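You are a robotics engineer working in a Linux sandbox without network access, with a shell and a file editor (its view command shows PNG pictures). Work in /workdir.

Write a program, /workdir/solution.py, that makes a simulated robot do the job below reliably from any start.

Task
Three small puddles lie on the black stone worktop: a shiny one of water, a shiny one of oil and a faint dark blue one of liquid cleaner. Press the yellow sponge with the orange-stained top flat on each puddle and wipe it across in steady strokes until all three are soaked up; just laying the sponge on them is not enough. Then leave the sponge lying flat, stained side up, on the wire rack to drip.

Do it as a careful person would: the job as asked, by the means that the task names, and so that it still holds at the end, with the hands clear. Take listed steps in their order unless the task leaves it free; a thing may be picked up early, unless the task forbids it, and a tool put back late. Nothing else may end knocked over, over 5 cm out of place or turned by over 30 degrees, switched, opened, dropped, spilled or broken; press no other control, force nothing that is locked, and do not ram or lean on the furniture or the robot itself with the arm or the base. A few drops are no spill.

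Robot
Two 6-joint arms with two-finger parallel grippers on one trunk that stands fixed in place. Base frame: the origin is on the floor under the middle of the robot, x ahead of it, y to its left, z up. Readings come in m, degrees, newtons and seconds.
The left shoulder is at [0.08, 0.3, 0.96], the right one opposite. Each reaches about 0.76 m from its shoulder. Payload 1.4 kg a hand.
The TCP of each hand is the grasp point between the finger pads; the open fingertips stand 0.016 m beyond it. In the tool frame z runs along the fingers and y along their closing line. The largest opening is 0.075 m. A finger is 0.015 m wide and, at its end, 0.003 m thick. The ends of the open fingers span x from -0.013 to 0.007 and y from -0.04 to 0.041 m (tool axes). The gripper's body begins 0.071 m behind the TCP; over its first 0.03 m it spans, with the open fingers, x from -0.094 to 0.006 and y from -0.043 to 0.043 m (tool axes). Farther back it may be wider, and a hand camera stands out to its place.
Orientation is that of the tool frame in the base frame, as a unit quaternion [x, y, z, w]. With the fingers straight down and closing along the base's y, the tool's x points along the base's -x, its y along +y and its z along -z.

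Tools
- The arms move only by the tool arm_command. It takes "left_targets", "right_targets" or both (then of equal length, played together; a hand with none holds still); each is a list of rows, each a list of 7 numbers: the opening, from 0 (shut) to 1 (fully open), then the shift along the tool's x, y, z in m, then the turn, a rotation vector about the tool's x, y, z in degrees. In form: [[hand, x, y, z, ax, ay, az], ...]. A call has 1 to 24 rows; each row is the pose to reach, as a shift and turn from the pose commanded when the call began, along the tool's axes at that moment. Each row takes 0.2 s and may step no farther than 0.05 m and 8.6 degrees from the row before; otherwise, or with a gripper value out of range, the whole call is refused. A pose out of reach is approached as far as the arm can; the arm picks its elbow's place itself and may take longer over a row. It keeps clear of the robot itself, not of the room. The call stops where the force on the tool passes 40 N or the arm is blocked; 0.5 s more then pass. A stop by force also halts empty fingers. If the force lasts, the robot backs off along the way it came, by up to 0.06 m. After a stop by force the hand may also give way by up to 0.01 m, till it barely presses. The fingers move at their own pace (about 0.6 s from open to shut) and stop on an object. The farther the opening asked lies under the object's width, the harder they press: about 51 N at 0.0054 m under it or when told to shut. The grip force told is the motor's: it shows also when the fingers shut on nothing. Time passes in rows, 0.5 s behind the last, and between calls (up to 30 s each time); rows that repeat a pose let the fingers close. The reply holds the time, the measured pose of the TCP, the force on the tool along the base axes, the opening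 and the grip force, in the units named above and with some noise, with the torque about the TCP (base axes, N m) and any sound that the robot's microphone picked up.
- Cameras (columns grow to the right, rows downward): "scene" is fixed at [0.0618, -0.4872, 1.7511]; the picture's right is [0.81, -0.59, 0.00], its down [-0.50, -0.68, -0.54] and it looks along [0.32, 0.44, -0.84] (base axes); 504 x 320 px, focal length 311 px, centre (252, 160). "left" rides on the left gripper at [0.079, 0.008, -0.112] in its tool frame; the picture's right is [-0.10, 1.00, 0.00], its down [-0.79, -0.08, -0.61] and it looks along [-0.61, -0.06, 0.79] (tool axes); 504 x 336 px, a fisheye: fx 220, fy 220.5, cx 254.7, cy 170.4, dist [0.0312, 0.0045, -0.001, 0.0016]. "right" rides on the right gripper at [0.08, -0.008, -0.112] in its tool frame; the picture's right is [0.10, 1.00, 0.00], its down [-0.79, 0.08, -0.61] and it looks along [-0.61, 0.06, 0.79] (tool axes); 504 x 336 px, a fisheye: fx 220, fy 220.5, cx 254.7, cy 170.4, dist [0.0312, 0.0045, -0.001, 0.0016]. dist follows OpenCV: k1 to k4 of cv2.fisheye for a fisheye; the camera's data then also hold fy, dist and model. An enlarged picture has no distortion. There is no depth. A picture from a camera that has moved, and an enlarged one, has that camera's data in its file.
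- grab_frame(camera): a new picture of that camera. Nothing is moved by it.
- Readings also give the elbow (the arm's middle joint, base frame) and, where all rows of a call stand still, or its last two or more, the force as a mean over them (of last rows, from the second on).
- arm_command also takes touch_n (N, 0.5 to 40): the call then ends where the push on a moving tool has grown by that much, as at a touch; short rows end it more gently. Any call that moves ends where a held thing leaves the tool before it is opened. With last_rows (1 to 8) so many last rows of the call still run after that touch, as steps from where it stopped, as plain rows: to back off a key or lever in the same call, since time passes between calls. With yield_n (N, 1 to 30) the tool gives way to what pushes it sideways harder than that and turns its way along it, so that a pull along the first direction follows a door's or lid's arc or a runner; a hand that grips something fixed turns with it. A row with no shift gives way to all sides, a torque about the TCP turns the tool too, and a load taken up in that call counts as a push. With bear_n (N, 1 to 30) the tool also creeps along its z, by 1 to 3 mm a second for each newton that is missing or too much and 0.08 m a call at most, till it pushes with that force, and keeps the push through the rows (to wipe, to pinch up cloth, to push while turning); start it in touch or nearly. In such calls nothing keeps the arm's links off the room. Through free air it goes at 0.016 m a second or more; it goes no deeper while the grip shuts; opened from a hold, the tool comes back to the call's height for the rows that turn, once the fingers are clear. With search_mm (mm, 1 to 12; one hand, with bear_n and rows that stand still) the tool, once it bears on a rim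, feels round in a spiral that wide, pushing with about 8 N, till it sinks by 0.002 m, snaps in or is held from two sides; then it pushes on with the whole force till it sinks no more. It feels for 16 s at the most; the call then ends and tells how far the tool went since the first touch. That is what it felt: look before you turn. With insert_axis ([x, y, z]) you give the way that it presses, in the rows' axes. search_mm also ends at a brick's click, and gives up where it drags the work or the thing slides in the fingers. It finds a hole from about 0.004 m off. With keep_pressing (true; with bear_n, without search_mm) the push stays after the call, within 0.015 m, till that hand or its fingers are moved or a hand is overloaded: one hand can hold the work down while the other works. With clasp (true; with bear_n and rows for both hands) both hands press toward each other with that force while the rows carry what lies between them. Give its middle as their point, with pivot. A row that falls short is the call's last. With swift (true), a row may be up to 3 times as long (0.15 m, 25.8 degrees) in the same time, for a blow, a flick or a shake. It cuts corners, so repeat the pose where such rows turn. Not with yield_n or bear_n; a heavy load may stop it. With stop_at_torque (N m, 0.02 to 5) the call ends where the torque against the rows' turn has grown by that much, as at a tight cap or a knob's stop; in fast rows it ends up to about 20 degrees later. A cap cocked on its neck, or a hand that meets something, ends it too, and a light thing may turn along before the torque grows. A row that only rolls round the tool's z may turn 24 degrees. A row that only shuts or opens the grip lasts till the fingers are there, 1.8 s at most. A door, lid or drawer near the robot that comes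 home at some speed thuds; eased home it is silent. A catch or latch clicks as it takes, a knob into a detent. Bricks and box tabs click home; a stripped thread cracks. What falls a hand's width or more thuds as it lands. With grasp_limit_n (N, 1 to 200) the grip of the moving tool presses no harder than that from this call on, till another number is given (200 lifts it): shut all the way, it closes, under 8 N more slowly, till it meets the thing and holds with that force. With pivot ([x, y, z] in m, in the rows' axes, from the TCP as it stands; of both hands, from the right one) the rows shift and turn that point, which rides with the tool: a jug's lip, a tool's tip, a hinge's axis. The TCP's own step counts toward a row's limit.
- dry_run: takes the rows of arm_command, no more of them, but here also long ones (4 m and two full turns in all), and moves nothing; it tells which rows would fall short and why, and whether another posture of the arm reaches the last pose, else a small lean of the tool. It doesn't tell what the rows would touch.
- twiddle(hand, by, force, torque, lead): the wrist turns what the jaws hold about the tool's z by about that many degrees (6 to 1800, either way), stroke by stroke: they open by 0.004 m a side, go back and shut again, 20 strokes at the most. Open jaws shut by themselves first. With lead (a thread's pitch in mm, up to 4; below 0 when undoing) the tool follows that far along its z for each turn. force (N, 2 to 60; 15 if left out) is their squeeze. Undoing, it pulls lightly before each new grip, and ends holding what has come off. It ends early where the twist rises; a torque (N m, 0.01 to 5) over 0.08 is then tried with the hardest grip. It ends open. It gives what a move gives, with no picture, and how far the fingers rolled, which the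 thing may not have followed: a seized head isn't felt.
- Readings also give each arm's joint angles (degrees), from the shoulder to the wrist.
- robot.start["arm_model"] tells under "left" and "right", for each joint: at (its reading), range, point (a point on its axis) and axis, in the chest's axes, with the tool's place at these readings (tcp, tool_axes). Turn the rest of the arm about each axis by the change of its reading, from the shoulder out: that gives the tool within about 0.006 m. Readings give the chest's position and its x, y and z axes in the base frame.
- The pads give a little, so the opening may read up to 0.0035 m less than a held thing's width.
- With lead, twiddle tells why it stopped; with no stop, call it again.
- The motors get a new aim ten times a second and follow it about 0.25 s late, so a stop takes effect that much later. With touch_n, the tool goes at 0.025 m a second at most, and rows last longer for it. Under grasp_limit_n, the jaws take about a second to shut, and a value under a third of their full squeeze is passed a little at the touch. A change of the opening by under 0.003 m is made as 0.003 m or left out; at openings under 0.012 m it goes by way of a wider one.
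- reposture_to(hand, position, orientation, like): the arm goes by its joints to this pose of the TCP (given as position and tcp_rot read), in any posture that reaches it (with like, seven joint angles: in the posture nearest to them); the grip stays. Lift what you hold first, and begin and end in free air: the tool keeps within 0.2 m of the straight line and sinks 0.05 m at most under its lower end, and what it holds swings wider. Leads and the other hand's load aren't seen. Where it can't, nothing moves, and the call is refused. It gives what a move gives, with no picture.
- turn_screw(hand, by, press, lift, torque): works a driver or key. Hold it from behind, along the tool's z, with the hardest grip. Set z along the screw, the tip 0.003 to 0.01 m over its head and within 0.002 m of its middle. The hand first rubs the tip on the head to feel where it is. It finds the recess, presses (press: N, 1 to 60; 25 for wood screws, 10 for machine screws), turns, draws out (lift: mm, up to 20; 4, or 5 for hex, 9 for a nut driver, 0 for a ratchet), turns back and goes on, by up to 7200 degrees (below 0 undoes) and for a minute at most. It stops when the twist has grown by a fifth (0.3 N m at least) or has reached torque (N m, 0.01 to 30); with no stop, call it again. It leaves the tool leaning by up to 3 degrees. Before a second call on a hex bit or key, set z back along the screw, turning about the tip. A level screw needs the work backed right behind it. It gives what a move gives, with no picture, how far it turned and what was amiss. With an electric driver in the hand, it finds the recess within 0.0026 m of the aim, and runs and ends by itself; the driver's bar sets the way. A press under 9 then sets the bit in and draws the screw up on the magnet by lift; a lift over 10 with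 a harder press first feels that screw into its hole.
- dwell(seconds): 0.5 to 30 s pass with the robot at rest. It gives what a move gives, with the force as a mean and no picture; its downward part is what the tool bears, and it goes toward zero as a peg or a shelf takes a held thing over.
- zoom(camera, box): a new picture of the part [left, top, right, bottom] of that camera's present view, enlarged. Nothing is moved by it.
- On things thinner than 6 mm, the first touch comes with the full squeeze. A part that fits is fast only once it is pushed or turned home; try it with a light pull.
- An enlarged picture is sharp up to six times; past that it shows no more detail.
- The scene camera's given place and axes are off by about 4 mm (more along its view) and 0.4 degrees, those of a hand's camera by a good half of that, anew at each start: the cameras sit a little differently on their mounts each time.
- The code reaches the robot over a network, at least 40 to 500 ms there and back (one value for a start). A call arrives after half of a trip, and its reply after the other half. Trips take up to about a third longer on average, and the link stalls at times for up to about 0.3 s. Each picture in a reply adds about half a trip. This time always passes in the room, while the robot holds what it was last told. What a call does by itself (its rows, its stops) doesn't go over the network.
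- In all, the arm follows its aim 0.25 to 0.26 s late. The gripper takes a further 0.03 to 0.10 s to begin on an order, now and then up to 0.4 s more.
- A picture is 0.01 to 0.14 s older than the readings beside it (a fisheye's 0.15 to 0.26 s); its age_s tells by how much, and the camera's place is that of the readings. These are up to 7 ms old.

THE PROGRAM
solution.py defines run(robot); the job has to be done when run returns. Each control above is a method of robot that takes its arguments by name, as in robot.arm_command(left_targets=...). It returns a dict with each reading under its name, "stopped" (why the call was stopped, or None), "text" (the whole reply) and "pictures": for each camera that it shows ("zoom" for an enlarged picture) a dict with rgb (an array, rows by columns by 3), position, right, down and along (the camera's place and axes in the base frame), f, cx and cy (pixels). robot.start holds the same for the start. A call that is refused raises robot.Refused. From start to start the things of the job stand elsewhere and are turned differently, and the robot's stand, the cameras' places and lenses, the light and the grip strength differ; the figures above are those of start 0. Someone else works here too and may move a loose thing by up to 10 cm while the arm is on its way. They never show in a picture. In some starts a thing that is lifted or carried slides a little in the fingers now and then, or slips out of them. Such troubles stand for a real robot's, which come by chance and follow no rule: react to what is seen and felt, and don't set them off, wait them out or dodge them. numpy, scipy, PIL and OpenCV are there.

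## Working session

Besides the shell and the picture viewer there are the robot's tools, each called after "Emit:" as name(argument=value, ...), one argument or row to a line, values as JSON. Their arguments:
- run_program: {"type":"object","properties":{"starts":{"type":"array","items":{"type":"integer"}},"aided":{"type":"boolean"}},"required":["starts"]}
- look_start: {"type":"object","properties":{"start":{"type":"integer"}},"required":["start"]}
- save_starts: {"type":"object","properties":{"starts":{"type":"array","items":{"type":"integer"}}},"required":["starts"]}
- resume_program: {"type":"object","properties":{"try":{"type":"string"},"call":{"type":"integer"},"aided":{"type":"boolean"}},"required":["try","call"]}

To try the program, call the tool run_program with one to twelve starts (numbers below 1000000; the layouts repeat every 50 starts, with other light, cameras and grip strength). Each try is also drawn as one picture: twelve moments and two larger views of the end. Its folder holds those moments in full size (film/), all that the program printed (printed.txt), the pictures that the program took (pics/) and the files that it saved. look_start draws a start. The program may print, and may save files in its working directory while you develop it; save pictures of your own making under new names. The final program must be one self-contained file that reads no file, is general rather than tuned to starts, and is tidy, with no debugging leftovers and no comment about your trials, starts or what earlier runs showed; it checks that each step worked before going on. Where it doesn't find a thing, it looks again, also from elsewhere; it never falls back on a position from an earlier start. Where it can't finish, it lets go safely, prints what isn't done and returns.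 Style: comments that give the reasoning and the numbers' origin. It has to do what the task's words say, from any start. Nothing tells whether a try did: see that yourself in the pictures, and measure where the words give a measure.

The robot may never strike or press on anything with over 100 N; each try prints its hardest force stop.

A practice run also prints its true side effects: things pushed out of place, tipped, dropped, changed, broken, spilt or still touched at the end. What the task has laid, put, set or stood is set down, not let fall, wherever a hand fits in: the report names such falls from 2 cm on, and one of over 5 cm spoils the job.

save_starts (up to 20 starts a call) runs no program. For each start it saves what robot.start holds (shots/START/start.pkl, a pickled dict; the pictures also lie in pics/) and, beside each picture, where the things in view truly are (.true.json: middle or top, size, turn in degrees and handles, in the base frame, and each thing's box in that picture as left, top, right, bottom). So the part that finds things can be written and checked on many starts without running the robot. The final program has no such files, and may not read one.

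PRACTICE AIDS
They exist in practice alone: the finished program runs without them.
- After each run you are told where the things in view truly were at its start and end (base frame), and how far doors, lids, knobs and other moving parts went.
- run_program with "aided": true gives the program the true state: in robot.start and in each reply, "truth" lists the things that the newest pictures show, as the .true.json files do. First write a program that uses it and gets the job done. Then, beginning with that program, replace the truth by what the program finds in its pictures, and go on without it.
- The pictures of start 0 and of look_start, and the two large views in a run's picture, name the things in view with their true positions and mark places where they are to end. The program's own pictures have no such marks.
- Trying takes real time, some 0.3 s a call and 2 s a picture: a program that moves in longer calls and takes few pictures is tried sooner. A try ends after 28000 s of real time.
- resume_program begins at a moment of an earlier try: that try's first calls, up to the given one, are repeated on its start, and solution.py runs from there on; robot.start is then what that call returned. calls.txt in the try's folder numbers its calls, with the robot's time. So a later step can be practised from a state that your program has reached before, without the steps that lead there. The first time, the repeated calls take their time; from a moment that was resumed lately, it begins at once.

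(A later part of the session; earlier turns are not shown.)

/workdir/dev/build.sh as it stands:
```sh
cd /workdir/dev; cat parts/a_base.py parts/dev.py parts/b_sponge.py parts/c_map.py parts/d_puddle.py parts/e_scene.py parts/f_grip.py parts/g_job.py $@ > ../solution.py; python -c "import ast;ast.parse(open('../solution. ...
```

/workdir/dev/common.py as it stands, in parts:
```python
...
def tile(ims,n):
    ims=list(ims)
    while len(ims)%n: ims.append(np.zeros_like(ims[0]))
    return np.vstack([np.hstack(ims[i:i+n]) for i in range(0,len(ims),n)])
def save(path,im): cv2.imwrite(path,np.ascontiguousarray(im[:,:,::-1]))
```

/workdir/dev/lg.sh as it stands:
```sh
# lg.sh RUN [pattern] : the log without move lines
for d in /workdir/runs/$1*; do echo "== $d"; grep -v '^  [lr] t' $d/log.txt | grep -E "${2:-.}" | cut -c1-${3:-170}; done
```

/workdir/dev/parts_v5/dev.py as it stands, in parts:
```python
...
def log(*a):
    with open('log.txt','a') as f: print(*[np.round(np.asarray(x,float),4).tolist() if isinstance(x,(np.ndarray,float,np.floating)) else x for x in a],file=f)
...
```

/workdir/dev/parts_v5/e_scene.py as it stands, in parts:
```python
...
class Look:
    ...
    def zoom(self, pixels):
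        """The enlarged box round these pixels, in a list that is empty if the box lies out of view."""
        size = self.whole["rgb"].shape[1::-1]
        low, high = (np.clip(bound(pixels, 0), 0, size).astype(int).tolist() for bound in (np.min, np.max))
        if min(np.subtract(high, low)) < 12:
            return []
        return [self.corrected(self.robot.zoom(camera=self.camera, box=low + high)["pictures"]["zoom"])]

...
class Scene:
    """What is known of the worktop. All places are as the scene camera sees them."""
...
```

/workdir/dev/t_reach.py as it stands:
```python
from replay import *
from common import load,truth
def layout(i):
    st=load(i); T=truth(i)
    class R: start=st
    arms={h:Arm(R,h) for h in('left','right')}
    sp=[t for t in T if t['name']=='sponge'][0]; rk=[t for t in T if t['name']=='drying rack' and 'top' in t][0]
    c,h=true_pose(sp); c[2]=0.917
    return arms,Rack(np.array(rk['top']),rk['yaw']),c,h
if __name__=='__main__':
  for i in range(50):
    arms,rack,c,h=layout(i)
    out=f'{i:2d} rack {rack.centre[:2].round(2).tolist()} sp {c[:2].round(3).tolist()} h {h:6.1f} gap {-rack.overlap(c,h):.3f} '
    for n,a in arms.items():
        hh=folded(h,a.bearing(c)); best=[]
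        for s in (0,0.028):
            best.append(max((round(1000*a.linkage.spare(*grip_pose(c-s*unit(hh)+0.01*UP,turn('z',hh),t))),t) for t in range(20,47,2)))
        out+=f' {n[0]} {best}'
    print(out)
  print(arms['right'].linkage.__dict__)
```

View /workdir/view/a.png

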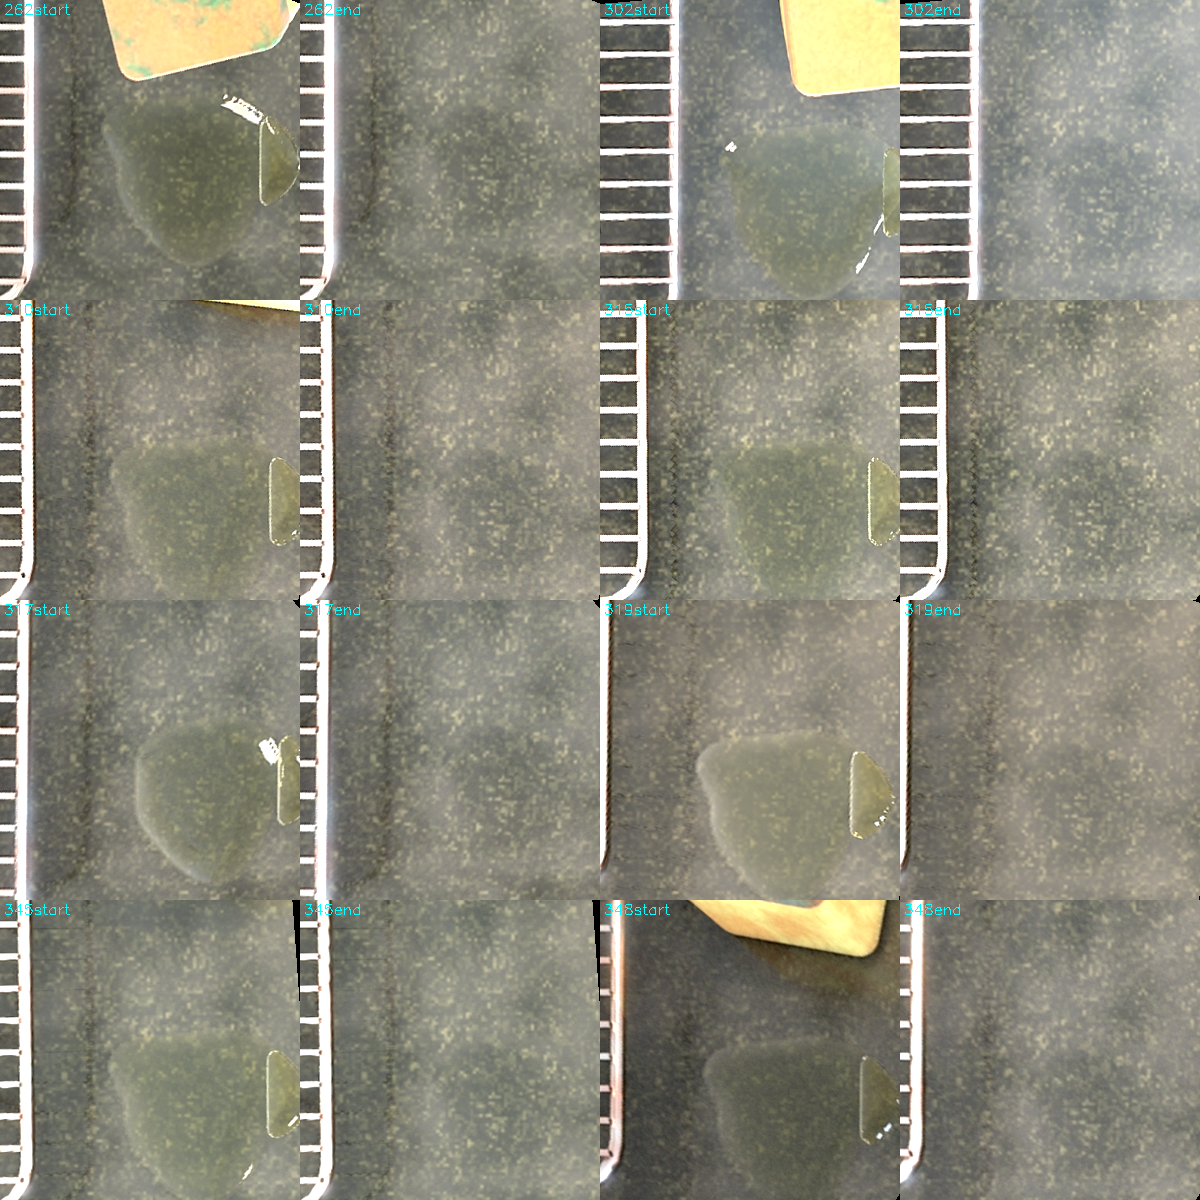

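```bash
cd /workdir/dev; cat > inj4.py <<'E'


# ---- dev: leave out strokes in the first round; hide one liquid from the first look
_plan=plan_strokes; N={'plan':0,'find':0}
def plan_strokes(*a):
    s=_plan(*a); N['plan']+=1
    log('PLAN',N['plan'],len(s),[np.round([*x[0][:2],*x[1][:2]],3).tolist() for x in s])
    return s[1::4] if N['plan']==1 else s
_find=Scene.find_puddles
def find(self,liquids):
    p=_find(self,liquids); N['find']+=1
    if N['find']==1:
        k=['water','oil','cleaner'][int(self.robot.start['pictures']['scene']['rgb'].sum())%3]; log('HIDE',k); p.pop(k,None)
    return p
Scene.find_puddles=find
E
sh build.sh inj4.py; cat ends.py; cat t_ring2.py
```

```text
# ends.py RUNS [cols] : top view of the first and the last survey of each run
from replay import *
import replay
ims=[]
for d in runs(sys.argv[1]):
    P=[p for p in pics(d) if p[0]>0]; code=''.join({'zoom':'z','scene':'s'}.get(p[1],'h') for p in P)
    M=list(re.finditer(r's(z{5,6})',code)); s=int(d.split('start')[1])
    T=json.load(open(f'../shots/{s%50}/pics/000_scene.true.json'))['things']; rk=[t for t in T if 'rack' in t['name']][0]['top']
    replay.AREA=np.array([[rk[0]-0.27,rk[0]+0.09],[rk[1]-0.42,rk[1]+0.14]])
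    for m in ([M[0],M[-1]] if len(sys.argv)>3 else [M[-1]]):
        im,ok=top_view([LP(p[2]) for p in P[m.start(1):m.end(1)]],map_points())
        v=np.ascontiguousarray(gam(np.clip(im*1.5,0,255),0.8)[::-1,::-1])[:358,:558].copy(); cv2.putText(v,str(s),(3,14),0,0.5,(255,255,0),1); ims.append(v)
save('../view/a.png',tile(ims,int(sys.argv[2]) if len(sys.argv)>2 else 3))
from replay import *
ims=[]
for d in runs(sys.argv[1]):
    P=[p for p in pics(d) if p[0]>0]; code=''.join({'zoom':'z','scene':'s'}.get(p[1],'h') for p in P)
    s=int(d.split('start')[1]); T=json.load(open(f'../shots/{s%50}/pics/000_scene.true.json'))['things']
    H=list(re.finditer(r'h(zz)(?!z)',code)); M=list(re.finditer(r's(z{5,6})',code))
    rk=[t for t in T if 'rack' in t['name']][0]['top']
    xs,ys=np.arange(rk[0]-0.2,rk[0]-0.04,0.0006),np.arange(rk[1]-0.27,rk[1]-0.11,0.0006)
    pts=np.stack([*np.meshgrid(xs,ys,indexing='ij'),np.full((len(xs),len(ys)),TABLE)],-1)[:266,:266]
    for m in ((M[-1],H[-1]) if H else ()):
        im,ok=top_view([LP(p[2]) for p in P[m.start(1):m.end(1)]],pts)
        med=np.median(im[ok]) if ok.any() else 1
        v=np.ascontiguousarray(np.clip((im-med)*2.2*90/med+110,0,255).astype(np.uint8)[::-1,::-1]); cv2.putText(v,str(s),(3,14),0,0.5,(255,255,0),1); ims.append(v)
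save('../view/a.png',tile(ims,6))
```

Emit:
run_program(
  starts=[302,319,345,307],
  aided=true,
)

```text
start 302: the program ran to its end; ended at 405 s after 428 calls; force stops 0; side effects: none; picture: runs/038_start302/film.png
truly, at the start (base frame, m): sponge middle [0.569, -0.039, 0.917]; drying rack top [0.6, 0.16, 0.918], turned 0.0 degrees; drying rack middle [0.6, 0.16, 0.909], turned 0.0 degrees
truly, at the end (base frame, m): sponge middle [0.518, 0.136, 0.935]; drying rack top [0.6, 0.16, 0.918], turned 0.0 degrees
truly, parts that move: top left island unit drawer slides from 0 (shut) to 475 (open) mm: 0 at the start, 0 to 0 on the way, 0 at the end; second left island unit drawer slides from 0 (shut) to 475 (open) mm: 0 at the start, 0 to 0 on the way, 0 at the end; third left island unit drawer slides from 0 (shut) to 475 (open) mm: 0 at the start, 0 to 0 on the way, 0 at the end; middle island unit drawer slides from 0 (shut) to 475 (open) mm: 0 at the start, 0 to 0 on the way, 0 at the end

start 319: the program ran to its end; ended at 531 s after 487 calls; force stops 0; side effects: none; picture: runs/038_start319/film.png
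truly, at the start (base frame, m): sponge middle [0.651, -0.032, 0.917]; drying rack top [0.65, 0.16, 0.918], turned 0.0 degrees; drying rack middle [0.65, 0.16, 0.909], turned 0.0 degrees; top left island unit drawer middle [0.617, -0.04, 0.769], slid to 0.0 (shut 0.0, open 0.475)
truly, at the end (base frame, m): sponge middle [0.505, -0.154, 0.917]; drying rack top [0.65, 0.16, 0.918], turned 0.0 degrees
truly, parts that move: top left island unit drawer slides from 0 (shut) to 475 (open) mm: 0 at the start, 0 to 0 on the way, 0 at the end; second left island unit drawer slides from 0 (shut) to 475 (open) mm: 0 at the start, 0 to 0 on the way, 0 at the end; third left island unit drawer slides from 0 (shut) to 475 (open) mm: 0 at the start, 0 to 0 on the way, 0 at the end
Not done: laying the sponge on the rack (the sponge lies out of reach).

start 345: the program ran to its end; ended at 599 s after 556 calls; force stops 0; side effects: none; picture: runs/038_start345/film.png
truly, at the start (base frame, m): sponge middle [0.636, 0.029, 0.917]; drying rack top [0.65, 0.21, 0.918], turned 0.0 degrees; drying rack middle [0.65, 0.21, 0.909], turned 0.0 degrees; top left island unit drawer middle [0.617, 0.01, 0.769], slid to 0.0 (shut 0.0, open 0.475); middle island unit drawer middle [0.617, -0.6, 0.768], slid to 0.0 (shut 0.0, open 0.475)
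truly, at the end (base frame, m): sponge middle [0.561, 0.252, 0.935]; drying rack top [0.65, 0.21, 0.918], turned 0.0 degrees
truly, parts that move: top left island unit drawer slides from 0 (shut) to 475 (open) mm: 0 at the start, 0 to 0 on the way, 0 at the end; middle island unit drawer slides from 0 (shut) to 475 (open) mm: 0 at the start, 0 to 0 on the way, 0 at the end; second left island unit drawer slides from 0 (shut) to 475 (open) mm: 0 at the start, 0 to 0 on the way, 0 at the end; third left island unit drawer slides from 0 (shut) to 475 (open) mm: 0 at the start, 0 to 0 on the way, 0 at the end

start 307: the program ran to its end; ended at 666 s after 541 calls; force stops 0; side effects: none; picture: runs/038_start307/film.png
truly, at the start (base frame, m): sponge middle [0.599, -0.092, 0.917]; drying rack top [0.6, 0.11, 0.918], turned 0.0 degrees; drying rack middle [0.6, 0.11, 0.909], turned 0.0 degrees
truly, at the end (base frame, m): sponge middle [0.516, 0.075, 0.935]; drying rack top [0.6, 0.11, 0.918], turned 0.0 degrees
truly, parts that move: top left island unit drawer slides from 0 (shut) to 475 (open) mm: 0 at the start, 0 to 0 on the way, 0 at the end; second left island unit drawer slides from 0 (shut) to 475 (open) mm: 0 at the start, 0 to 0 on the way, 0 at the end; third left island unit drawer slides from 0 (shut) to 475 (open) mm: 0 at the start, 0 to 0 on the way, 0 at the end
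```

```bash
cd /workdir/dev; sh lg.sh 038 'PLAN|HIDE|remains|SETBACK|take|tow|nudge|set down|inset|puddle' 150 | cut -c1-150; python ends.py 038 2
```

```text
== /workdir/runs/038_start302
puddle water [(0, 0.207, [0.453, -0.159], [0.076, 0.096]), (1, 0.333, [0.457, -0.167], [0.075, 0.088])]
puddle oil [(0, 0.065, [0.449, -0.03], [0.071, 0.081]), (1, 0.054, [0.46, -0.042], [0.07, 0.08])]
puddle cleaner [(0, 0.291, [0.593, -0.158], [0.075, 0.097]), (1, 0.28, [0.596, -0.16], [0.075, 0.092])]
HIDE water
PLAN 1 11 [[0.584, -0.064, 0.584, -0.17], [0.535, 0.003, 0.419, 0.003], [0.535, -0.026, 0.419, -0.027], [0.535, -0.056, 0.419, -0.056], [0.596, -0.103
take right [34, 36, 38, 40, 42, 44, 46] 34
set down [0.5643, -0.0334, 0.917] 5.9101
remains {'oil': 0, 'cleaner': 339}
PLAN 2 3 [[0.6, -0.136, 0.6, -0.161], [0.596, -0.175, 0.496, -0.176], [0.596, -0.204, 0.496, -0.205]]
take right [34, 36, 38, 40, 42, 44, 46] 36
set down [0.5643, -0.0334, 0.917] 5.9101
remains {'oil': 0, 'cleaner': 0}
take right range(34, 47, 2) 36
set down [0.4401, -0.0174, 0.917] 0
puddle water [(0, 0.166, [0.441, -0.148], [0.061, 0.093]), (1, 0.207, [0.443, -0.161], [0.044, 0.088])]
PLAN 3 5 [[0.439, -0.058, 0.44, -0.166], [0.443, -0.098, 0.381, -0.098], [0.443, -0.135, 0.382, -0.135], [0.443, -0.172, 0.382, -0.172], [0.444, -0.20
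take right [34, 36, 38, 40, 42, 44, 46] 34
set down [0.4401, -0.0174, 0.917] 0
remains {'water': 0}
inset -0.0899
take right [46] 46
set down [0.5014, 0.1421, 0.935] 40
inset 0.0476
== /workdir/runs/038_start307
puddle water [(0, 0.332, [0.445, -0.152], [0.078, 0.088]), (1, 0.187, [0.441, -0.159], [0.081, 0.097])]
puddle oil [(0, 0.084, [0.451, -0.024], [0.064, 0.088]), (1, 0.073, [0.447, -0.025], [0.068, 0.082])]
puddle cleaner [(0, 0.35, [0.585, -0.147], [0.074, 0.092]), (1, 0.312, [0.586, -0.147], [0.077, 0.094])]
HIDE water
PLAN 1 11 [[0.594, -0.123, 0.592, -0.226], [0.538, -0.061, 0.433, -0.059], [0.537, -0.086, 0.433, -0.084], [0.537, -0.112, 0.432, -0.11], [0.605, -0.1
take right [34, 36, 38, 40, 42, 44, 46] 36
set down [0.6038, -0.0959, 0.917] -5.0406
remains {'oil': 0, 'cleaner': 298}
PLAN 2 3 [[0.607, -0.193, 0.606, -0.216], [0.604, -0.232, 0.504, -0.23], [0.603, -0.259, 0.503, -0.257]]
take right [34, 36, 38, 40, 42, 44, 46] None
nudge right [0.5966, -0.0728, 0.917] 15 0 34 [-0.0, -0.02, 0.0]
nudged [0.0071, 0.0137, -0.0067] ([0.592, -0.071, 0.916], -6.3, 0.933)
take right [34, 36, 38, 40, 42, 44, 46] None
tow right [0.595, -0.0762, 0.917] -4.7173 40 0.014 [-0.0, -0.02, 0.0] 0
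towing 0.0464 5.0
take right [34, 36, 38, 40, 42, 44, 46] 34
set down [0.6038, -0.0959, 0.917] -5.0406
remains {'oil': 0, 'cleaner': 0}
take right range(34, 47, 2) 38
set down [0.4593, -0.0802, 0.917] 0
puddle water [(0, 0.184, [0.43, -0.145], [0.05, 0.085]), (3, 0.198, [0.427, -0.151], [0.042, 0.075])]
PLAN 3 5 [[0.437, -0.123, 0.436, -0.22], [0.434, -0.163, 0.394, -0.162], [0.434, -0.196, 0.393, -0.196], [0.433, -0.23, 0.393, -0.229], [0.433, -0.263
take right [34, 36, 38, 40, 42, 44, 46] 34
set down [0.4593, -0.0802, 0.917] 0
remains {'water': 0}
inset -0.0909
take right [38, 40, 42, 44, 46] 38
set down [0.5181, 0.0748, 0.935] 40
inset 0.0402
== /workdir/runs/038_start319
puddle water [(0, 0.331, [0.449, -0.15], [0.072, 0.086]), (1, 0.325, [0.451, -0.149], [0.072, 0.085])]
puddle oil [(0, 0.07, [0.453, -0.027], [0.067, 0.07]), (1, 0.052, [0.452, -0.031], [0.062, 0.077])]
puddle cleaner [(0, 0.325, [0.588, -0.148], [0.075, 0.091]), (1, 0.289, [0.588, -0.147], [0.075, 0.091])]
HIDE cleaner
PLAN 1 10 [[0.494, -0.086, 0.494, -0.181], [0.494, 0.025, 0.493, -0.061], [0.504, -0.125, 0.434, -0.125], [0.504, -0.158, 0.434, -0.158], [0.504, -0.1
take right [34, 36, 38, 40, 42, 44, 46] None
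tow right [0.644, -0.0447, 0.917] -5.6618 48 0.014 [-0.02, -0.02, 0.0] 15
towing 0.0457 7.1
take right [34, 36, 38, 40, 42, 44, 46] 44
set down [0.6239, -0.0632, 0.917] 9.8332
remains {'water': 3461, 'oil': 2207}
PLAN 2 9 [[0.492, -0.095, 0.492, -0.171], [0.494, 0.024, 0.494, -0.032], [0.504, -0.134, 0.434, -0.134], [0.504, -0.161, 0.434, -0.161], [0.504, -0.18
take right [34, 36, 38, 40, 42, 44, 46] 46
set down [0.6239, -0.0632, 0.917] 9.8332
SHORT ["right hand out of reach, approached as far as the arm can: row 2 (row 2: the arm can't take that pose from this posture; short by 0.005 m and 
remains {'water': 0, 'oil': 0}
take right range(34, 47, 2) 46
set down [0.493, -0.1644, 0.917] 0
puddle cleaner [(0, 0.384, [0.6, -0.149], [0.054, 0.075]), (1, 0.349, [0.6, -0.149], [0.056, 0.078])]
PLAN 3 5 [[0.638, -0.088, 0.638, -0.176], [0.639, -0.127, 0.539, -0.127], [0.639, -0.158, 0.539, -0.158], [0.639, -0.188, 0.539, -0.188], [0.639, -0.2
take right [46] 46
set down [0.493, -0.1644, 0.917] 0
remains {'cleaner': 0}
inset -0.212
take left [34, 36, 38, 40, 42, 44, 46] None
== /workdir/runs/038_start345
puddle water [(0, 0.33, [0.451, -0.157], [0.074, 0.088]), (1, 0.328, [0.451, -0.158], [0.082, 0.089])]
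puddle oil [(0, 0.057, [0.453, -0.031], [0.068, 0.082]), (1, 0.052, [0.452, -0.034], [0.068, 0.078])]
puddle cleaner [(0, 0.337, [0.591, -0.151], [0.075, 0.094]), (1, 0.254, [0.591, -0.15], [0.076, 0.099])]
HIDE cleaner
PLAN 1 10 [[0.501, -0.022, 0.501, -0.12], [0.497, 0.097, 0.497, 0.005], [0.515, -0.061, 0.437, -0.061], [0.515, -0.095, 0.437, -0.095], [0.515, -0.129
take right [46] None
tow left [0.6342, 0.0342, 0.917] -4.8657 48 0 [-0.06, -0.02, 0.0] 15
towing 0.046 7.2
take right [46] 46
set down [0.5798, 0.0139, 0.917] 10.5713
remains {'water': 4397, 'oil': 1896}
PLAN 2 9 [[0.507, -0.037, 0.506, -0.117], [0.492, 0.086, 0.492, 0.03], [0.515, -0.076, 0.437, -0.076], [0.515, -0.104, 0.437, -0.104], [0.515, -0.132,
take right [44, 46] 44
set down [0.5798, 0.0139, 0.917] 10.5713
remains {'water': 0, 'oil': 0}
take right range(34, 47, 2) 44
set down [0.4982, -0.1016, 0.917] 0
puddle cleaner [(0, 0.39, [0.596, -0.149], [0.064, 0.08]), (1, 0.3, [0.596, -0.151], [0.065, 0.08])]
PLAN 3 5 [[0.641, -0.019, 0.64, -0.109], [0.646, -0.059, 0.546, -0.059], [0.646, -0.09, 0.546, -0.09], [0.646, -0.121, 0.546, -0.121], [0.646, -0.152,
take right range(46, 48, 2) 46
set down [0.4982, -0.1016, 0.917] 0
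remains {'cleaner': 0}
inset -0.2189
take left [34, 36, 38, 40, 42, 44, 46] None
tow right [0.5046, -0.1006, 0.917] 0.4334 40 0 [-0.0, 0.06, -0.0] 0
towing 0.0447 5.9
take left [34, 36, 38, 40, 42, 44, 46] 38
set down [0.5578, 0.2556, 0.935] 0
inset 0.0524
```

View /workdir/view/a.png

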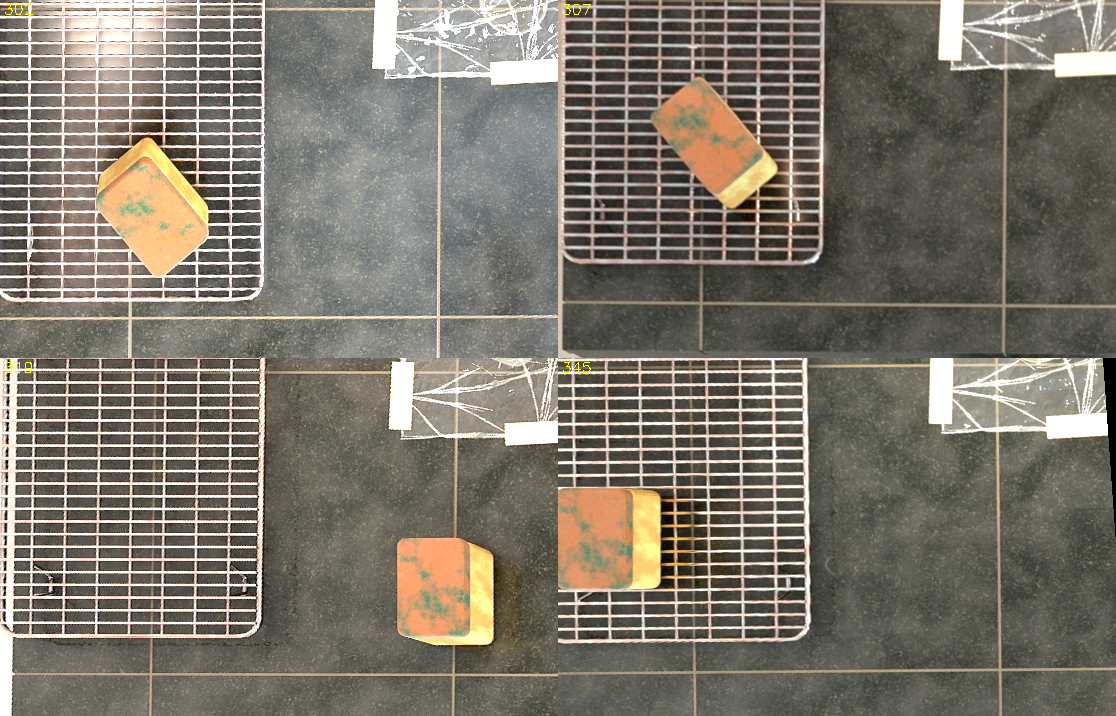

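```bash
cd /workdir/dev; grep -n "set down" ../runs/038_start307/log.txt | head -3; awk 'NR>=1' ../runs/038_start307/log.txt | sed -n "$(( $(grep -n 'set down' ../runs/038_start307/log.txt | head -1 | cut -d: -f1) - 32 )),+45p" | cut -c1-175; cat t_bring.py
```

```text
102:set down [0.6038, -0.0959, 0.917] -5.0406
245:set down [0.6038, -0.0959, 0.917] -5.0406
297:set down [0.4593, -0.0802, 0.917] 0
  r t=87.8 p=[0.445, -0.084, 0.986] off=[-4, -1, 1] rot=[-1, 0, 0] tilt=36 hd=4 F=[-3.9, -2.6, -1.4] w=0.0347 gf=7.0
slid [-0.0014, 0.0006, -0.0037] [0.08, 0.043, 0.046]
  r t=89.3 p=[0.45, -0.082, 0.983] off=[1, 1, 7] rot=[0, -1, 0] tilt=37 hd=4 F=[-0.5, 1.6, 1.9] w=0.0347 gf=6.8
  r t=90.3 p=[0.45, -0.082, 0.978] off=[1, 1, 7] rot=[0, 0, 0] tilt=37 hd=4 F=[-0.3, 0.5, 1.5] w=0.0347 gf=7.1
  r t=91.7 p=[0.48, -0.111, 0.973] off=[-3, -1, 2] rot=[0, 0, 0] tilt=36 hd=4 F=[-5.3, -2.3, -1.2] w=0.0347 gf=6.8
slid [-0.001, 0.0005, -0.0041] [0.09, 0.049, 0.045]
  r t=93.5 p=[0.514, -0.137, 0.973] off=[-4, 1, 3] rot=[0, 0, 0] tilt=36 hd=4 F=[-7.4, -2.8, -3.2] w=0.0347 gf=6.5
slid [-0.001, 0.0, -0.0041] [0.076, 0.055, 0.045]
  r t=95.4 p=[0.552, -0.163, 0.974] off=[-1, 3, 4] rot=[0, -1, 0] tilt=37 hd=4 F=[-7.5, -2.2, -2.6] w=0.0347 gf=6.6
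slid [-0.0014, 0.0006, -0.0039] [0.088, 0.087, 0.047]
  r t=97.2 p=[0.588, -0.191, 0.974] off=[1, 2, 4] rot=[0, -1, 0] tilt=37 hd=4 F=[-0.7, 0.8, -0.3] w=0.0347 gf=6.7
  r t=98.7 p=[0.589, -0.191, 0.937] off=[3, 3, 8] rot=[0, -1, 0] tilt=37 hd=4 F=[5.4, 2.6, 4.9] w=0.0347 gf=7.5
  r t=100.2 p=[0.59, -0.191, 0.934] off=[4, 3, 5] rot=[0, -1, 0] tilt=37 hd=4 F=[5.1, 2.5, 4.4] w=0.0347 gf=8.1
  r t=105.7 p=[0.491, -0.19, 0.933] off=[31, 3, 4] rot=[2, -8, -1] tilt=37 hd=5 F=[5.4, -0.4, 4.7] w=0.0351 gf=8.2
stroked [0.6045, -0.1979, 0.917] [0.5045, -0.1962, 0.917] [0.0045, 0.0012, -0.0025]
  r t=107.2 p=[0.484, -0.192, 0.944] off=[-2, 0, -28] rot=[-1, 1, 0] tilt=36 hd=4 F=[4.9, 2.8, 0.7] w=0.0347 gf=6.8
  r t=108.2 p=[0.483, -0.192, 0.951] off=[-3, -1, -30] rot=[-1, 1, 0] tilt=35 hd=4 F=[0.0, 1.4, -4.6] w=0.0347 gf=6.8
rack same [0.9971, 0.995, 0.9904]
slid [-0.0007, 0.001, -0.0046] [0.074, 0.044, 0.051]
  r t=111.2 p=[0.519, -0.088, 0.961] off=[0, 0, 2] rot=[0, 0, 0] tilt=36 hd=4 F=[-6.2, -4.3, -2.7] w=0.0347 gf=7.2
  r t=112.4 p=[0.522, -0.086, 0.94] off=[3, 2, 9] rot=[1, -1, 0] tilt=37 hd=4 F=[0.9, 1.1, 2.7] w=0.0347 gf=7.3
  r t=113.5 p=[0.523, -0.086, 0.937] off=[4, 2, 12] rot=[1, -1, 0] tilt=37 hd=4 F=[3.8, 3.2, 5.7] w=0.0347 gf=8.0
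  r t=115.1 p=[0.523, -0.086, 0.936] off=[4, 2, 11] rot=[1, -1, 0] tilt=37 hd=4 F=[1.6, 1.0, 5.3] w=0.0347 gf=8.1
  r t=120.5 p=[0.39, -0.074, 0.934] off=[31, 11, 9] rot=[3, -7, -1] tilt=36 hd=3 F=[6.7, 2.2, 5.7] w=0.0351 gf=8.2
stroked [0.537, -0.0926, 0.917] [0.4078, -0.0904, 0.917] [0.0006, 0.0115, -0.0017]
  r t=122.1 p=[0.389, -0.084, 0.946] off=[-1, 2, -21] rot=[0, 0, 0] tilt=36 hd=4 F=[1.1, 1.7, -4.0] w=0.0347 gf=7.4
  r t=123.1 p=[0.388, -0.085, 0.953] off=[-1, 1, -22] rot=[0, 1, 0] tilt=35 hd=4 F=[-0.8, 0.0, -1.8] w=0.0347 gf=7.2
slid [-0.001, -0.0002, -0.0044] [0.074, 0.047, 0.043]
  r t=125.3 p=[0.488, -0.088, 0.96] off=[1, 1, -1] rot=[0, 0, 0] tilt=36 hd=2 F=[-6.2, -4.3, -3.5] w=0.0347 gf=6.8
slid [-0.0007, 0.0002, -0.0038] [0.085, 0.047, 0.044]
  r t=126.8 p=[0.489, -0.088, 0.956] off=[2, 1, 3] rot=[0, 0, 0] tilt=36 hd=2 F=[-2.8, -1.3, 1.3] w=0.0347 gf=6.7
  r t=128.6 p=[0.588, -0.09, 0.956] off=[2, 1, 2] rot=[0, -1, 0] tilt=37 hd=0 F=[-11.4, -5.1, -4.9] w=0.0347 gf=6.6
set down [0.6038, -0.0959, 0.917] -5.0406
  r t=129.8 p=[0.59, -0.09, 0.938] off=[4, 2, 7] rot=[0, -1, 0] tilt=37 hd=0 F=[8.0, 4.1, 3.5] w=0.0347 gf=7.7
  r t=130.8 p=[0.59, -0.089, 0.936] off=[4, 2, 10] rot=[0, -1, 0] tilt=37 hd=0 F=[11.2, 5.8, 5.2] w=0.0347 gf=8.4
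  r t=132.4 p=[0.588, -0.091, 0.93] off=[2, 0, 4] rot=[0, -1, 0] tilt=37 hd=0 F=[-6.2, -3.1, -1.7] w=0.0749 gf=0.0
  r t=134.0 p=[0.573, -0.095, 0.981] off=[2, -4, -5] rot=[0, 0, 0] tilt=36 hd=0 F=[-8.4, -5.1, -4.7] w=0.0749 gf=0.0
  r t=135.0 p=[0.574, -0.094, 1.012] off=[4, -3, 7] rot=[0, -1, 0] tilt=37 hd=0 F=[-5.3, -2.2, -1.1] w=0.0749 gf=0.3
  r t=140.4 p=[0.158, -0.561, 1.041] off=[2, 2, 1] rot=[0, 0, 0] tilt=12 hd=-70 F=[1.1, 0.7, 0.5] w=0.0749 gf=0.1
survey ([0.592, -0.069, 0.917], -14.2, 0.932)
rack [0.6086, 0.1032, 0.918] -0.9681 0.5503
scene fit [0.5967, -0.0728, 0.917] -14.4365 0.975 False
  hue step 18.9239
scene fit [0.7127, -0.353, 0.917] 89.0663 0.575 False
scene fit [0.8042, -0.3599, 0.917] 9.6691 0.5083 False
  r t=150.3 p=[0.339, -0.25, 1.038] off=[3, 1, -2] rot=[0, 0, 0] tilt=12 hd=10 F=[-4.8, -1.9, -3.7] w=0.0749 gf=0.1
# offline: which steps bring the sponge to the right hand in each layout, with the scene camera off by e
from t_reach import *
import replay,sys
class Done(Exception): pass
def sim(a):
    i,e=a
    arms,rack,c,h=layout(i); steps=[]
    job=Job.__new__(Job); job.left,job.right=arms['left'],arms['right']
    class S: pass
    sc=job.scene=S(); sc.rack=Rack(rack.centre+e,rack.heading); sc.sponge=(c+e,h); sc.front=sc.rack.corners()[:,0].min(); sc.survey=lambda:None
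    def tow(arm,rack,centre,heading,tilt,short,goal,twist): steps.append(f'tow {arm.hand[0]} t{tilt} s{short} d{np.round(goal-centre,2)[:2].tolist()} {twist}'); sc.sponge=(goal,heading+twist)
    def tw(arm,rack,centre,heading,poses):
        t=heading_of(poses[-1][1])-heading_of(poses[0][1]); steps.append(f'nudge {arm.hand[0]} {t:.0f} s{LOG[-1][4]} t{LOG[-1][5]}'); sc.sponge=(centre+0.5*np.array(LOG[-1][6]),heading+t)
    def gr(*a): raise Done
    replay.tow=tow; replay.nudge=tw; replay.go_round=gr
    try: job.take(job.right,[46] if rack.centre[0]>0.62 else [40,42,44,46])
    except Done: pass
    except GiveUp as g: steps.append('GIVEUP '+str(g))
    return i,steps
from multiprocessing import Pool
if __name__=='__main__':
  with Pool(2) as p:
    for e in ([0,0,0],[0.015,0.005,0]):
        print(e)
        for i,st in p.imap(sim,[(i,np.array(e)) for i in range(50)]):
            if st: print(' ',i,'; '.join(st),flush=True)
```

```bash
cd /workdir/dev; grep -nE ' (12[5-9]|13[0-6])\.[0-9]' ../runs/038_start307/calls.txt | cut -c1-260 | head -20; head -5 ../runs/038_start307/calls.txt | cut -c1-200; cat t_reach.py
```

```text
101:101 125.3 s arm_command
102:102 125.6 s grab_frame
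103:103 126.8 s arm_command
104:104 128.6 s arm_command
105:105 129.8 s arm_command
106:106 130.8 s arm_command
107:107 132.4 s arm_command
108:108 134.0 s arm_command
109:109 135.0 s arm_command
1 3.6 s arm_command
2 6.6 s arm_command
3 6.9 s grab_frame
4 7.3 s zoom
5 7.7 s zoom
from replay import *
from common import load,truth
def layout(i):
    st=load(i); T=truth(i)
    class R: start=st
    arms={h:Arm(R,h) for h in('left','right')}
    sp=[t for t in T if t['name']=='sponge'][0]; rk=[t for t in T if t['name']=='drying rack' and 'top' in t][0]
    c,h=true_pose(sp); c[2]=0.917
    return arms,Rack(np.array(rk['top']),rk['yaw']),c,h
if __name__=='__main__':
  for i in range(50):
    arms,rack,c,h=layout(i)
    out=f'{i:2d} rack {rack.centre[:2].round(2).tolist()} sp {c[:2].round(3).tolist()} h {h:6.1f} gap {-rack.overlap(c,h):.3f} '
    for n,a in arms.items():
        hh=folded(h,a.bearing(c)); best=[]
        for s in (0,0.028):
            best.append(max((round(1000*a.linkage.spare(*grip_pose(c-s*unit(hh)+0.01*UP,turn('z',hh),t))),t) for t in range(20,47,2)))
        out+=f' {n[0]} {best}'
    print(out)
  print(arms['right'].linkage.__dict__)
```

```bash
cd /workdir/dev; cat > ../solution.py <<'E'
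import numpy as np
from scipy.spatial.transform import Rotation as R
def T(robot,tag):
    r=robot.zoom(camera='scene',box=[190,70,330,170]); robot.grab_frame(camera='right')
    t=[t for t in r['truth'] if t['name']=='sponge' and 'centre' in t]
    print(tag,[(x['centre'],x['corners']) for x in t])
def run(robot):
    rot=R.from_quat(robot.start['right_tcp_rot']).as_matrix(); T(robot,'resumed')
    for o in (0.6,0.75,0.88,1.0):
        r=robot.arm_command(right_targets=[[o,0,0,0,0,0,0]]*2); T(robot,f'open {o} {r["right_position"]}')
    for k in range(4):
        r=robot.arm_command(right_targets=[[1,*(rot.T@[-0.015/4,0,0.015]),0,0,0]]); T(robot,f'up {r["right_position"]}')
E
```

```text
(no output)
```

Emit:
resume_program(
  try="038_start307",
  call=106,
  aided=true,
)

```text
start 307: the program ran to its end; ended at 149 s after 26 calls; force stops 0; side effects: none; picture: runs/039_start307/film.png
truly, at the start (base frame, m): sponge middle [0.599, -0.092, 0.917]; drying rack top [0.6, 0.11, 0.918], turned 0.0 degrees; drying rack middle [0.6, 0.11, 0.909], turned 0.0 degrees
truly, at the end (base frame, m): sponge middle [0.604, -0.092, 0.917]; drying rack top [0.6, 0.11, 0.918], turned 0.0 degrees; top left island unit drawer middle [0.567, -0.09, 0.769], slid to 0.0 (shut 0.0, open 0.475); empty portion cup middle [0.71, -0.255, 0.917], turned -90.0 degrees; drying rack middle [0.6, 0.11, 0.909], turned 0.0 degrees; empty portion cup middle [0.795, -0.27, 0.917], turned -90.0 degrees; cup of orange wash middle [0.729, -0.382, 0.917], turned -90.0 degrees; second left island unit drawer middle [0.567, -0.09, 0.628], slid to 0.0 (shut 0.0, open 0.475); cup of rose wash middle [0.85, -0.366, 0.917], turned -90.0 degrees; cup with dried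 pink paint middle [0.82, -0.434, 0.917], turned -90.0 degrees
truly, parts that move: top left island unit drawer slides from 0 (shut) to 475 (open) mm: 0 at the start, 0 to 0 on the way, 0 at the end; second left island unit drawer slides from 0 (shut) to 475 (open) mm: 0 at the start, 0 to 0 on the way, 0 at the end; third left island unit drawer slides from 0 (shut) to 475 (open) mm: 0 at the start, 0 to 0 on the way, 0 at the end
resumed [([0.604, -0.092, 0.917], [[0.649, -0.064, 0.904], [0.564, -0.058, 0.906], [0.56, -0.121, 0.906], [0.645, -0.126, 0.905]])]
open 0.6 [0.5898, -0.0892, 0.9348] [([0.604, -0.092, 0.917], [[0.65, -0.065, 0.904], [0.562, -0.059, 0.904], [0.558, -0.12, 0.904], [0.646, -0.126, 0.904]])]
open 0.75 [0.5894, -0.0896, 0.9345] [([0.604, -0.092, 0.917], [[0.65, -0.065, 0.904], [0.561, -0.059, 0.904], [0.557, -0.119, 0.903], [0.646, -0.125, 0.904]])]
open 0.88 [0.5892, -0.09, 0.9333] [([0.604, -0.092, 0.917], [[0.651, -0.065, 0.904], [0.561, -0.059, 0.929], [0.557, -0.119, 0.929], [0.647, -0.125, 0.904]])]
open 1.0 [0.5885, -0.0904, 0.9321] [([0.604, -0.092, 0.917], [[0.651, -0.065, 0.904], [0.561, -0.059, 0.929], [0.557, -0.119, 0.929], [0.647, -0.125, 0.904]])]
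up [0.5845, -0.0906, 0.9406] [([0.604, -0.092, 0.917], [[0.651, -0.065, 0.904], [0.561, -0.059, 0.929], [0.557, -0.119, 0.929], [0.647, -0.125, 0.904]])]
up [0.5828, -0.0915, 0.9579] [([0.604, -0.092, 0.917], [[0.651, -0.065, 0.904], [0.561, -0.059, 0.929], [0.557, -0.119, 0.929], [0.647, -0.125, 0.904]])]
up [0.5775, -0.0935, 0.9694] [([0.604, -0.092, 0.917], [[0.651, -0.065, 0.904], [0.561, -0.059, 0.929], [0.557, -0.119, 0.929], [0.647, -0.125, 0.904]])]
up [0.5755, -0.0933, 0.9917] [([0.604, -0.092, 0.917], [[0.651, -0.065, 0.904], [0.561, -0.059, 0.929], [0.557, -0.119, 0.929], [0.647, -0.125, 0.904]])]
```

```bash
cd /workdir/dev; cat > ../solution.py <<'E'
def run(robot):
    r=robot.zoom(camera='scene',box=[190,70,330,170]); robot.grab_frame(camera='right')
    print([(x['centre'],x['corners']) for x in r['truth'] if x['name']=='sponge' and 'centre' in x])
E
```

```text
(no output)
```

Emit:
resume_program(
  try="038_start307",
  call=107,
  aided=true,
)

```text
start 307: the program ran to its end; ended at 133 s after 2 calls; force stops 0; side effects: none; picture: runs/040_start307/film.png
truly, at the start (base frame, m): sponge middle [0.599, -0.092, 0.917]; drying rack top [0.6, 0.11, 0.918], turned 0.0 degrees; drying rack middle [0.6, 0.11, 0.909], turned 0.0 degrees
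truly, at the end (base frame, m): sponge middle [0.604, -0.092, 0.917]; drying rack top [0.6, 0.11, 0.918], turned 0.0 degrees; top left island unit drawer middle [0.567, -0.09, 0.769], slid to 0.0 (shut 0.0, open 0.475); drying rack middle [0.6, 0.11, 0.909], turned 0.0 degrees; empty portion cup middle [0.71, -0.255, 0.917], turned -90.0 degrees; empty portion cup middle [0.795, -0.27, 0.917], turned -90.0 degrees; second left island unit drawer middle [0.567, -0.09, 0.628], slid to 0.0 (shut 0.0, open 0.475); cup of orange wash middle [0.729, -0.382, 0.917], turned -90.0 degrees; cup of rose wash middle [0.85, -0.366, 0.917], turned -90.0 degrees; cup with dried pink paint middle [0.82, -0.434, 0.917], turned -90.0 degrees; third left island unit drawer middle [0.567, -0.09, 0.486], slid to 0.0 (shut 0.0, open 0.475)
truly, parts that move: top left island unit drawer slides from 0 (shut) to 475 (open) mm: 0 at the start, 0 to 0 on the way, 0 at the end; second left island unit drawer slides from 0 (shut) to 475 (open) mm: 0 at the start, 0 to 0 on the way, 0 at the end; third left island unit drawer slides from 0 (shut) to 475 (open) mm: 0 at the start, 0 to 0 on the way, 0 at the end
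[([0.604, -0.092, 0.917], [[0.65, -0.065, 0.904], [0.561, -0.059, 0.904], [0.557, -0.119, 0.904], [0.646, -0.125, 0.904]])]
```

Emit:
resume_program(
  try="038_start307",
  call=109,
  aided=true,
)

```text
start 307: the program ran to its end; ended at 136 s after 2 calls; force stops 0; side effects: none; picture: runs/041_start307/film.png
truly, at the start (base frame, m): sponge middle [0.599, -0.092, 0.917]; drying rack top [0.6, 0.11, 0.918], turned 0.0 degrees; drying rack middle [0.6, 0.11, 0.909], turned 0.0 degrees
truly, at the end (base frame, m): sponge middle [0.592, -0.069, 0.917]; drying rack top [0.6, 0.11, 0.918], turned 0.0 degrees; empty portion cup middle [0.71, -0.255, 0.917], turned -90.0 degrees; drying rack middle [0.6, 0.11, 0.909], turned 0.0 degrees; top left island unit drawer middle [0.567, -0.09, 0.769], slid to 0.0 (shut 0.0, open 0.475); empty portion cup middle [0.795, -0.27, 0.917], turned -90.0 degrees; cup of orange wash middle [0.729, -0.382, 0.917], turned -90.0 degrees; second left island unit drawer middle [0.567, -0.09, 0.628], slid to 0.0 (shut 0.0, open 0.475); cup of rose wash middle [0.85, -0.366, 0.917], turned -90.0 degrees; cup with dried pink paint middle [0.82, -0.434, 0.917], turned -90.0 degrees
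truly, parts that move: top left island unit drawer slides from 0 (shut) to 475 (open) mm: 0 at the start, 0 to 0 on the way, 0 at the end; second left island unit drawer slides from 0 (shut) to 475 (open) mm: 0 at the start, 0 to 0 on the way, 0 at the end; third left island unit drawer slides from 0 (shut) to 475 (open) mm: 0 at the start, 0 to 0 on the way, 0 at the end
[([0.592, -0.069, 0.917], [[0.643, -0.051, 0.929], [0.556, -0.029, 0.917], [0.541, -0.087, 0.929], [0.628, -0.109, 0.904]])]
```

Emit:
resume_program(
  try="038_start307",
  call=108,
  aided=true,
)

```text
start 307: the program ran to its end; ended at 135 s after 2 calls; force stops 0; side effects: none; picture: runs/042_start307/film.png
truly, at the start (base frame, m): sponge middle [0.599, -0.092, 0.917]; drying rack top [0.6, 0.11, 0.918], turned 0.0 degrees; drying rack middle [0.6, 0.11, 0.909], turned 0.0 degrees
truly, at the end (base frame, m): sponge middle [0.597, -0.088, 0.931]; drying rack top [0.6, 0.11, 0.918], turned 0.0 degrees; top left island unit drawer middle [0.567, -0.09, 0.769], slid to 0.0 (shut 0.0, open 0.475); empty portion cup middle [0.71, -0.255, 0.917], turned -90.0 degrees; drying rack middle [0.6, 0.11, 0.909], turned 0.0 degrees; empty portion cup middle [0.795, -0.27, 0.917], turned -90.0 degrees; cup of orange wash middle [0.729, -0.382, 0.917], turned -90.0 degrees; second left island unit drawer middle [0.567, -0.09, 0.628], slid to 0.0 (shut 0.0, open 0.475); cup of rose wash middle [0.85, -0.366, 0.917], turned -90.0 degrees; cup with dried pink paint middle [0.82, -0.434, 0.917], turned -90.0 degrees
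truly, parts that move: top left island unit drawer slides from 0 (shut) to 475 (open) mm: 0 at the start, 0 to 0 on the way, 0 at the end; second left island unit drawer slides from 0 (shut) to 475 (open) mm: 0 at the start, 0 to 0 on the way, 0 at the end; third left island unit drawer slides from 0 (shut) to 475 (open) mm: 0 at the start, 0 to 0 on the way, 0 at the end
[([0.597, -0.088, 0.931], [[0.646, -0.061, 0.93], [0.557, -0.05, 0.937], [0.548, -0.114, 0.93], [0.637, -0.126, 0.925]])]
```

```bash
cd /workdir/dev; ls ../runs/04[0-2]_start307/pics; python - <<'E'
from replay import *
import glob
ims=[]
for r in ('040','042','041'):
    d=glob.glob(f'../runs/{r}_start307/pics')[0]
    fs=sorted(glob.glob(d+'/*.png'))[-2:]
    for f in fs: ims.append(cv2.resize(cv2.imread(f)[...,::-1],(600,400)))
save('../view/a.png',tile(ims,2))
E
```

```text
../runs/040_start307/pics:
131_zoom.json
131_zoom.png
132_right.json
132_right.png

../runs/041_start307/pics:
133_zoom.json
133_zoom.png
134_right.json
134_right.png

../runs/042_start307/pics:
132_zoom.json
132_zoom.png
133_right.json
133_right.png
```

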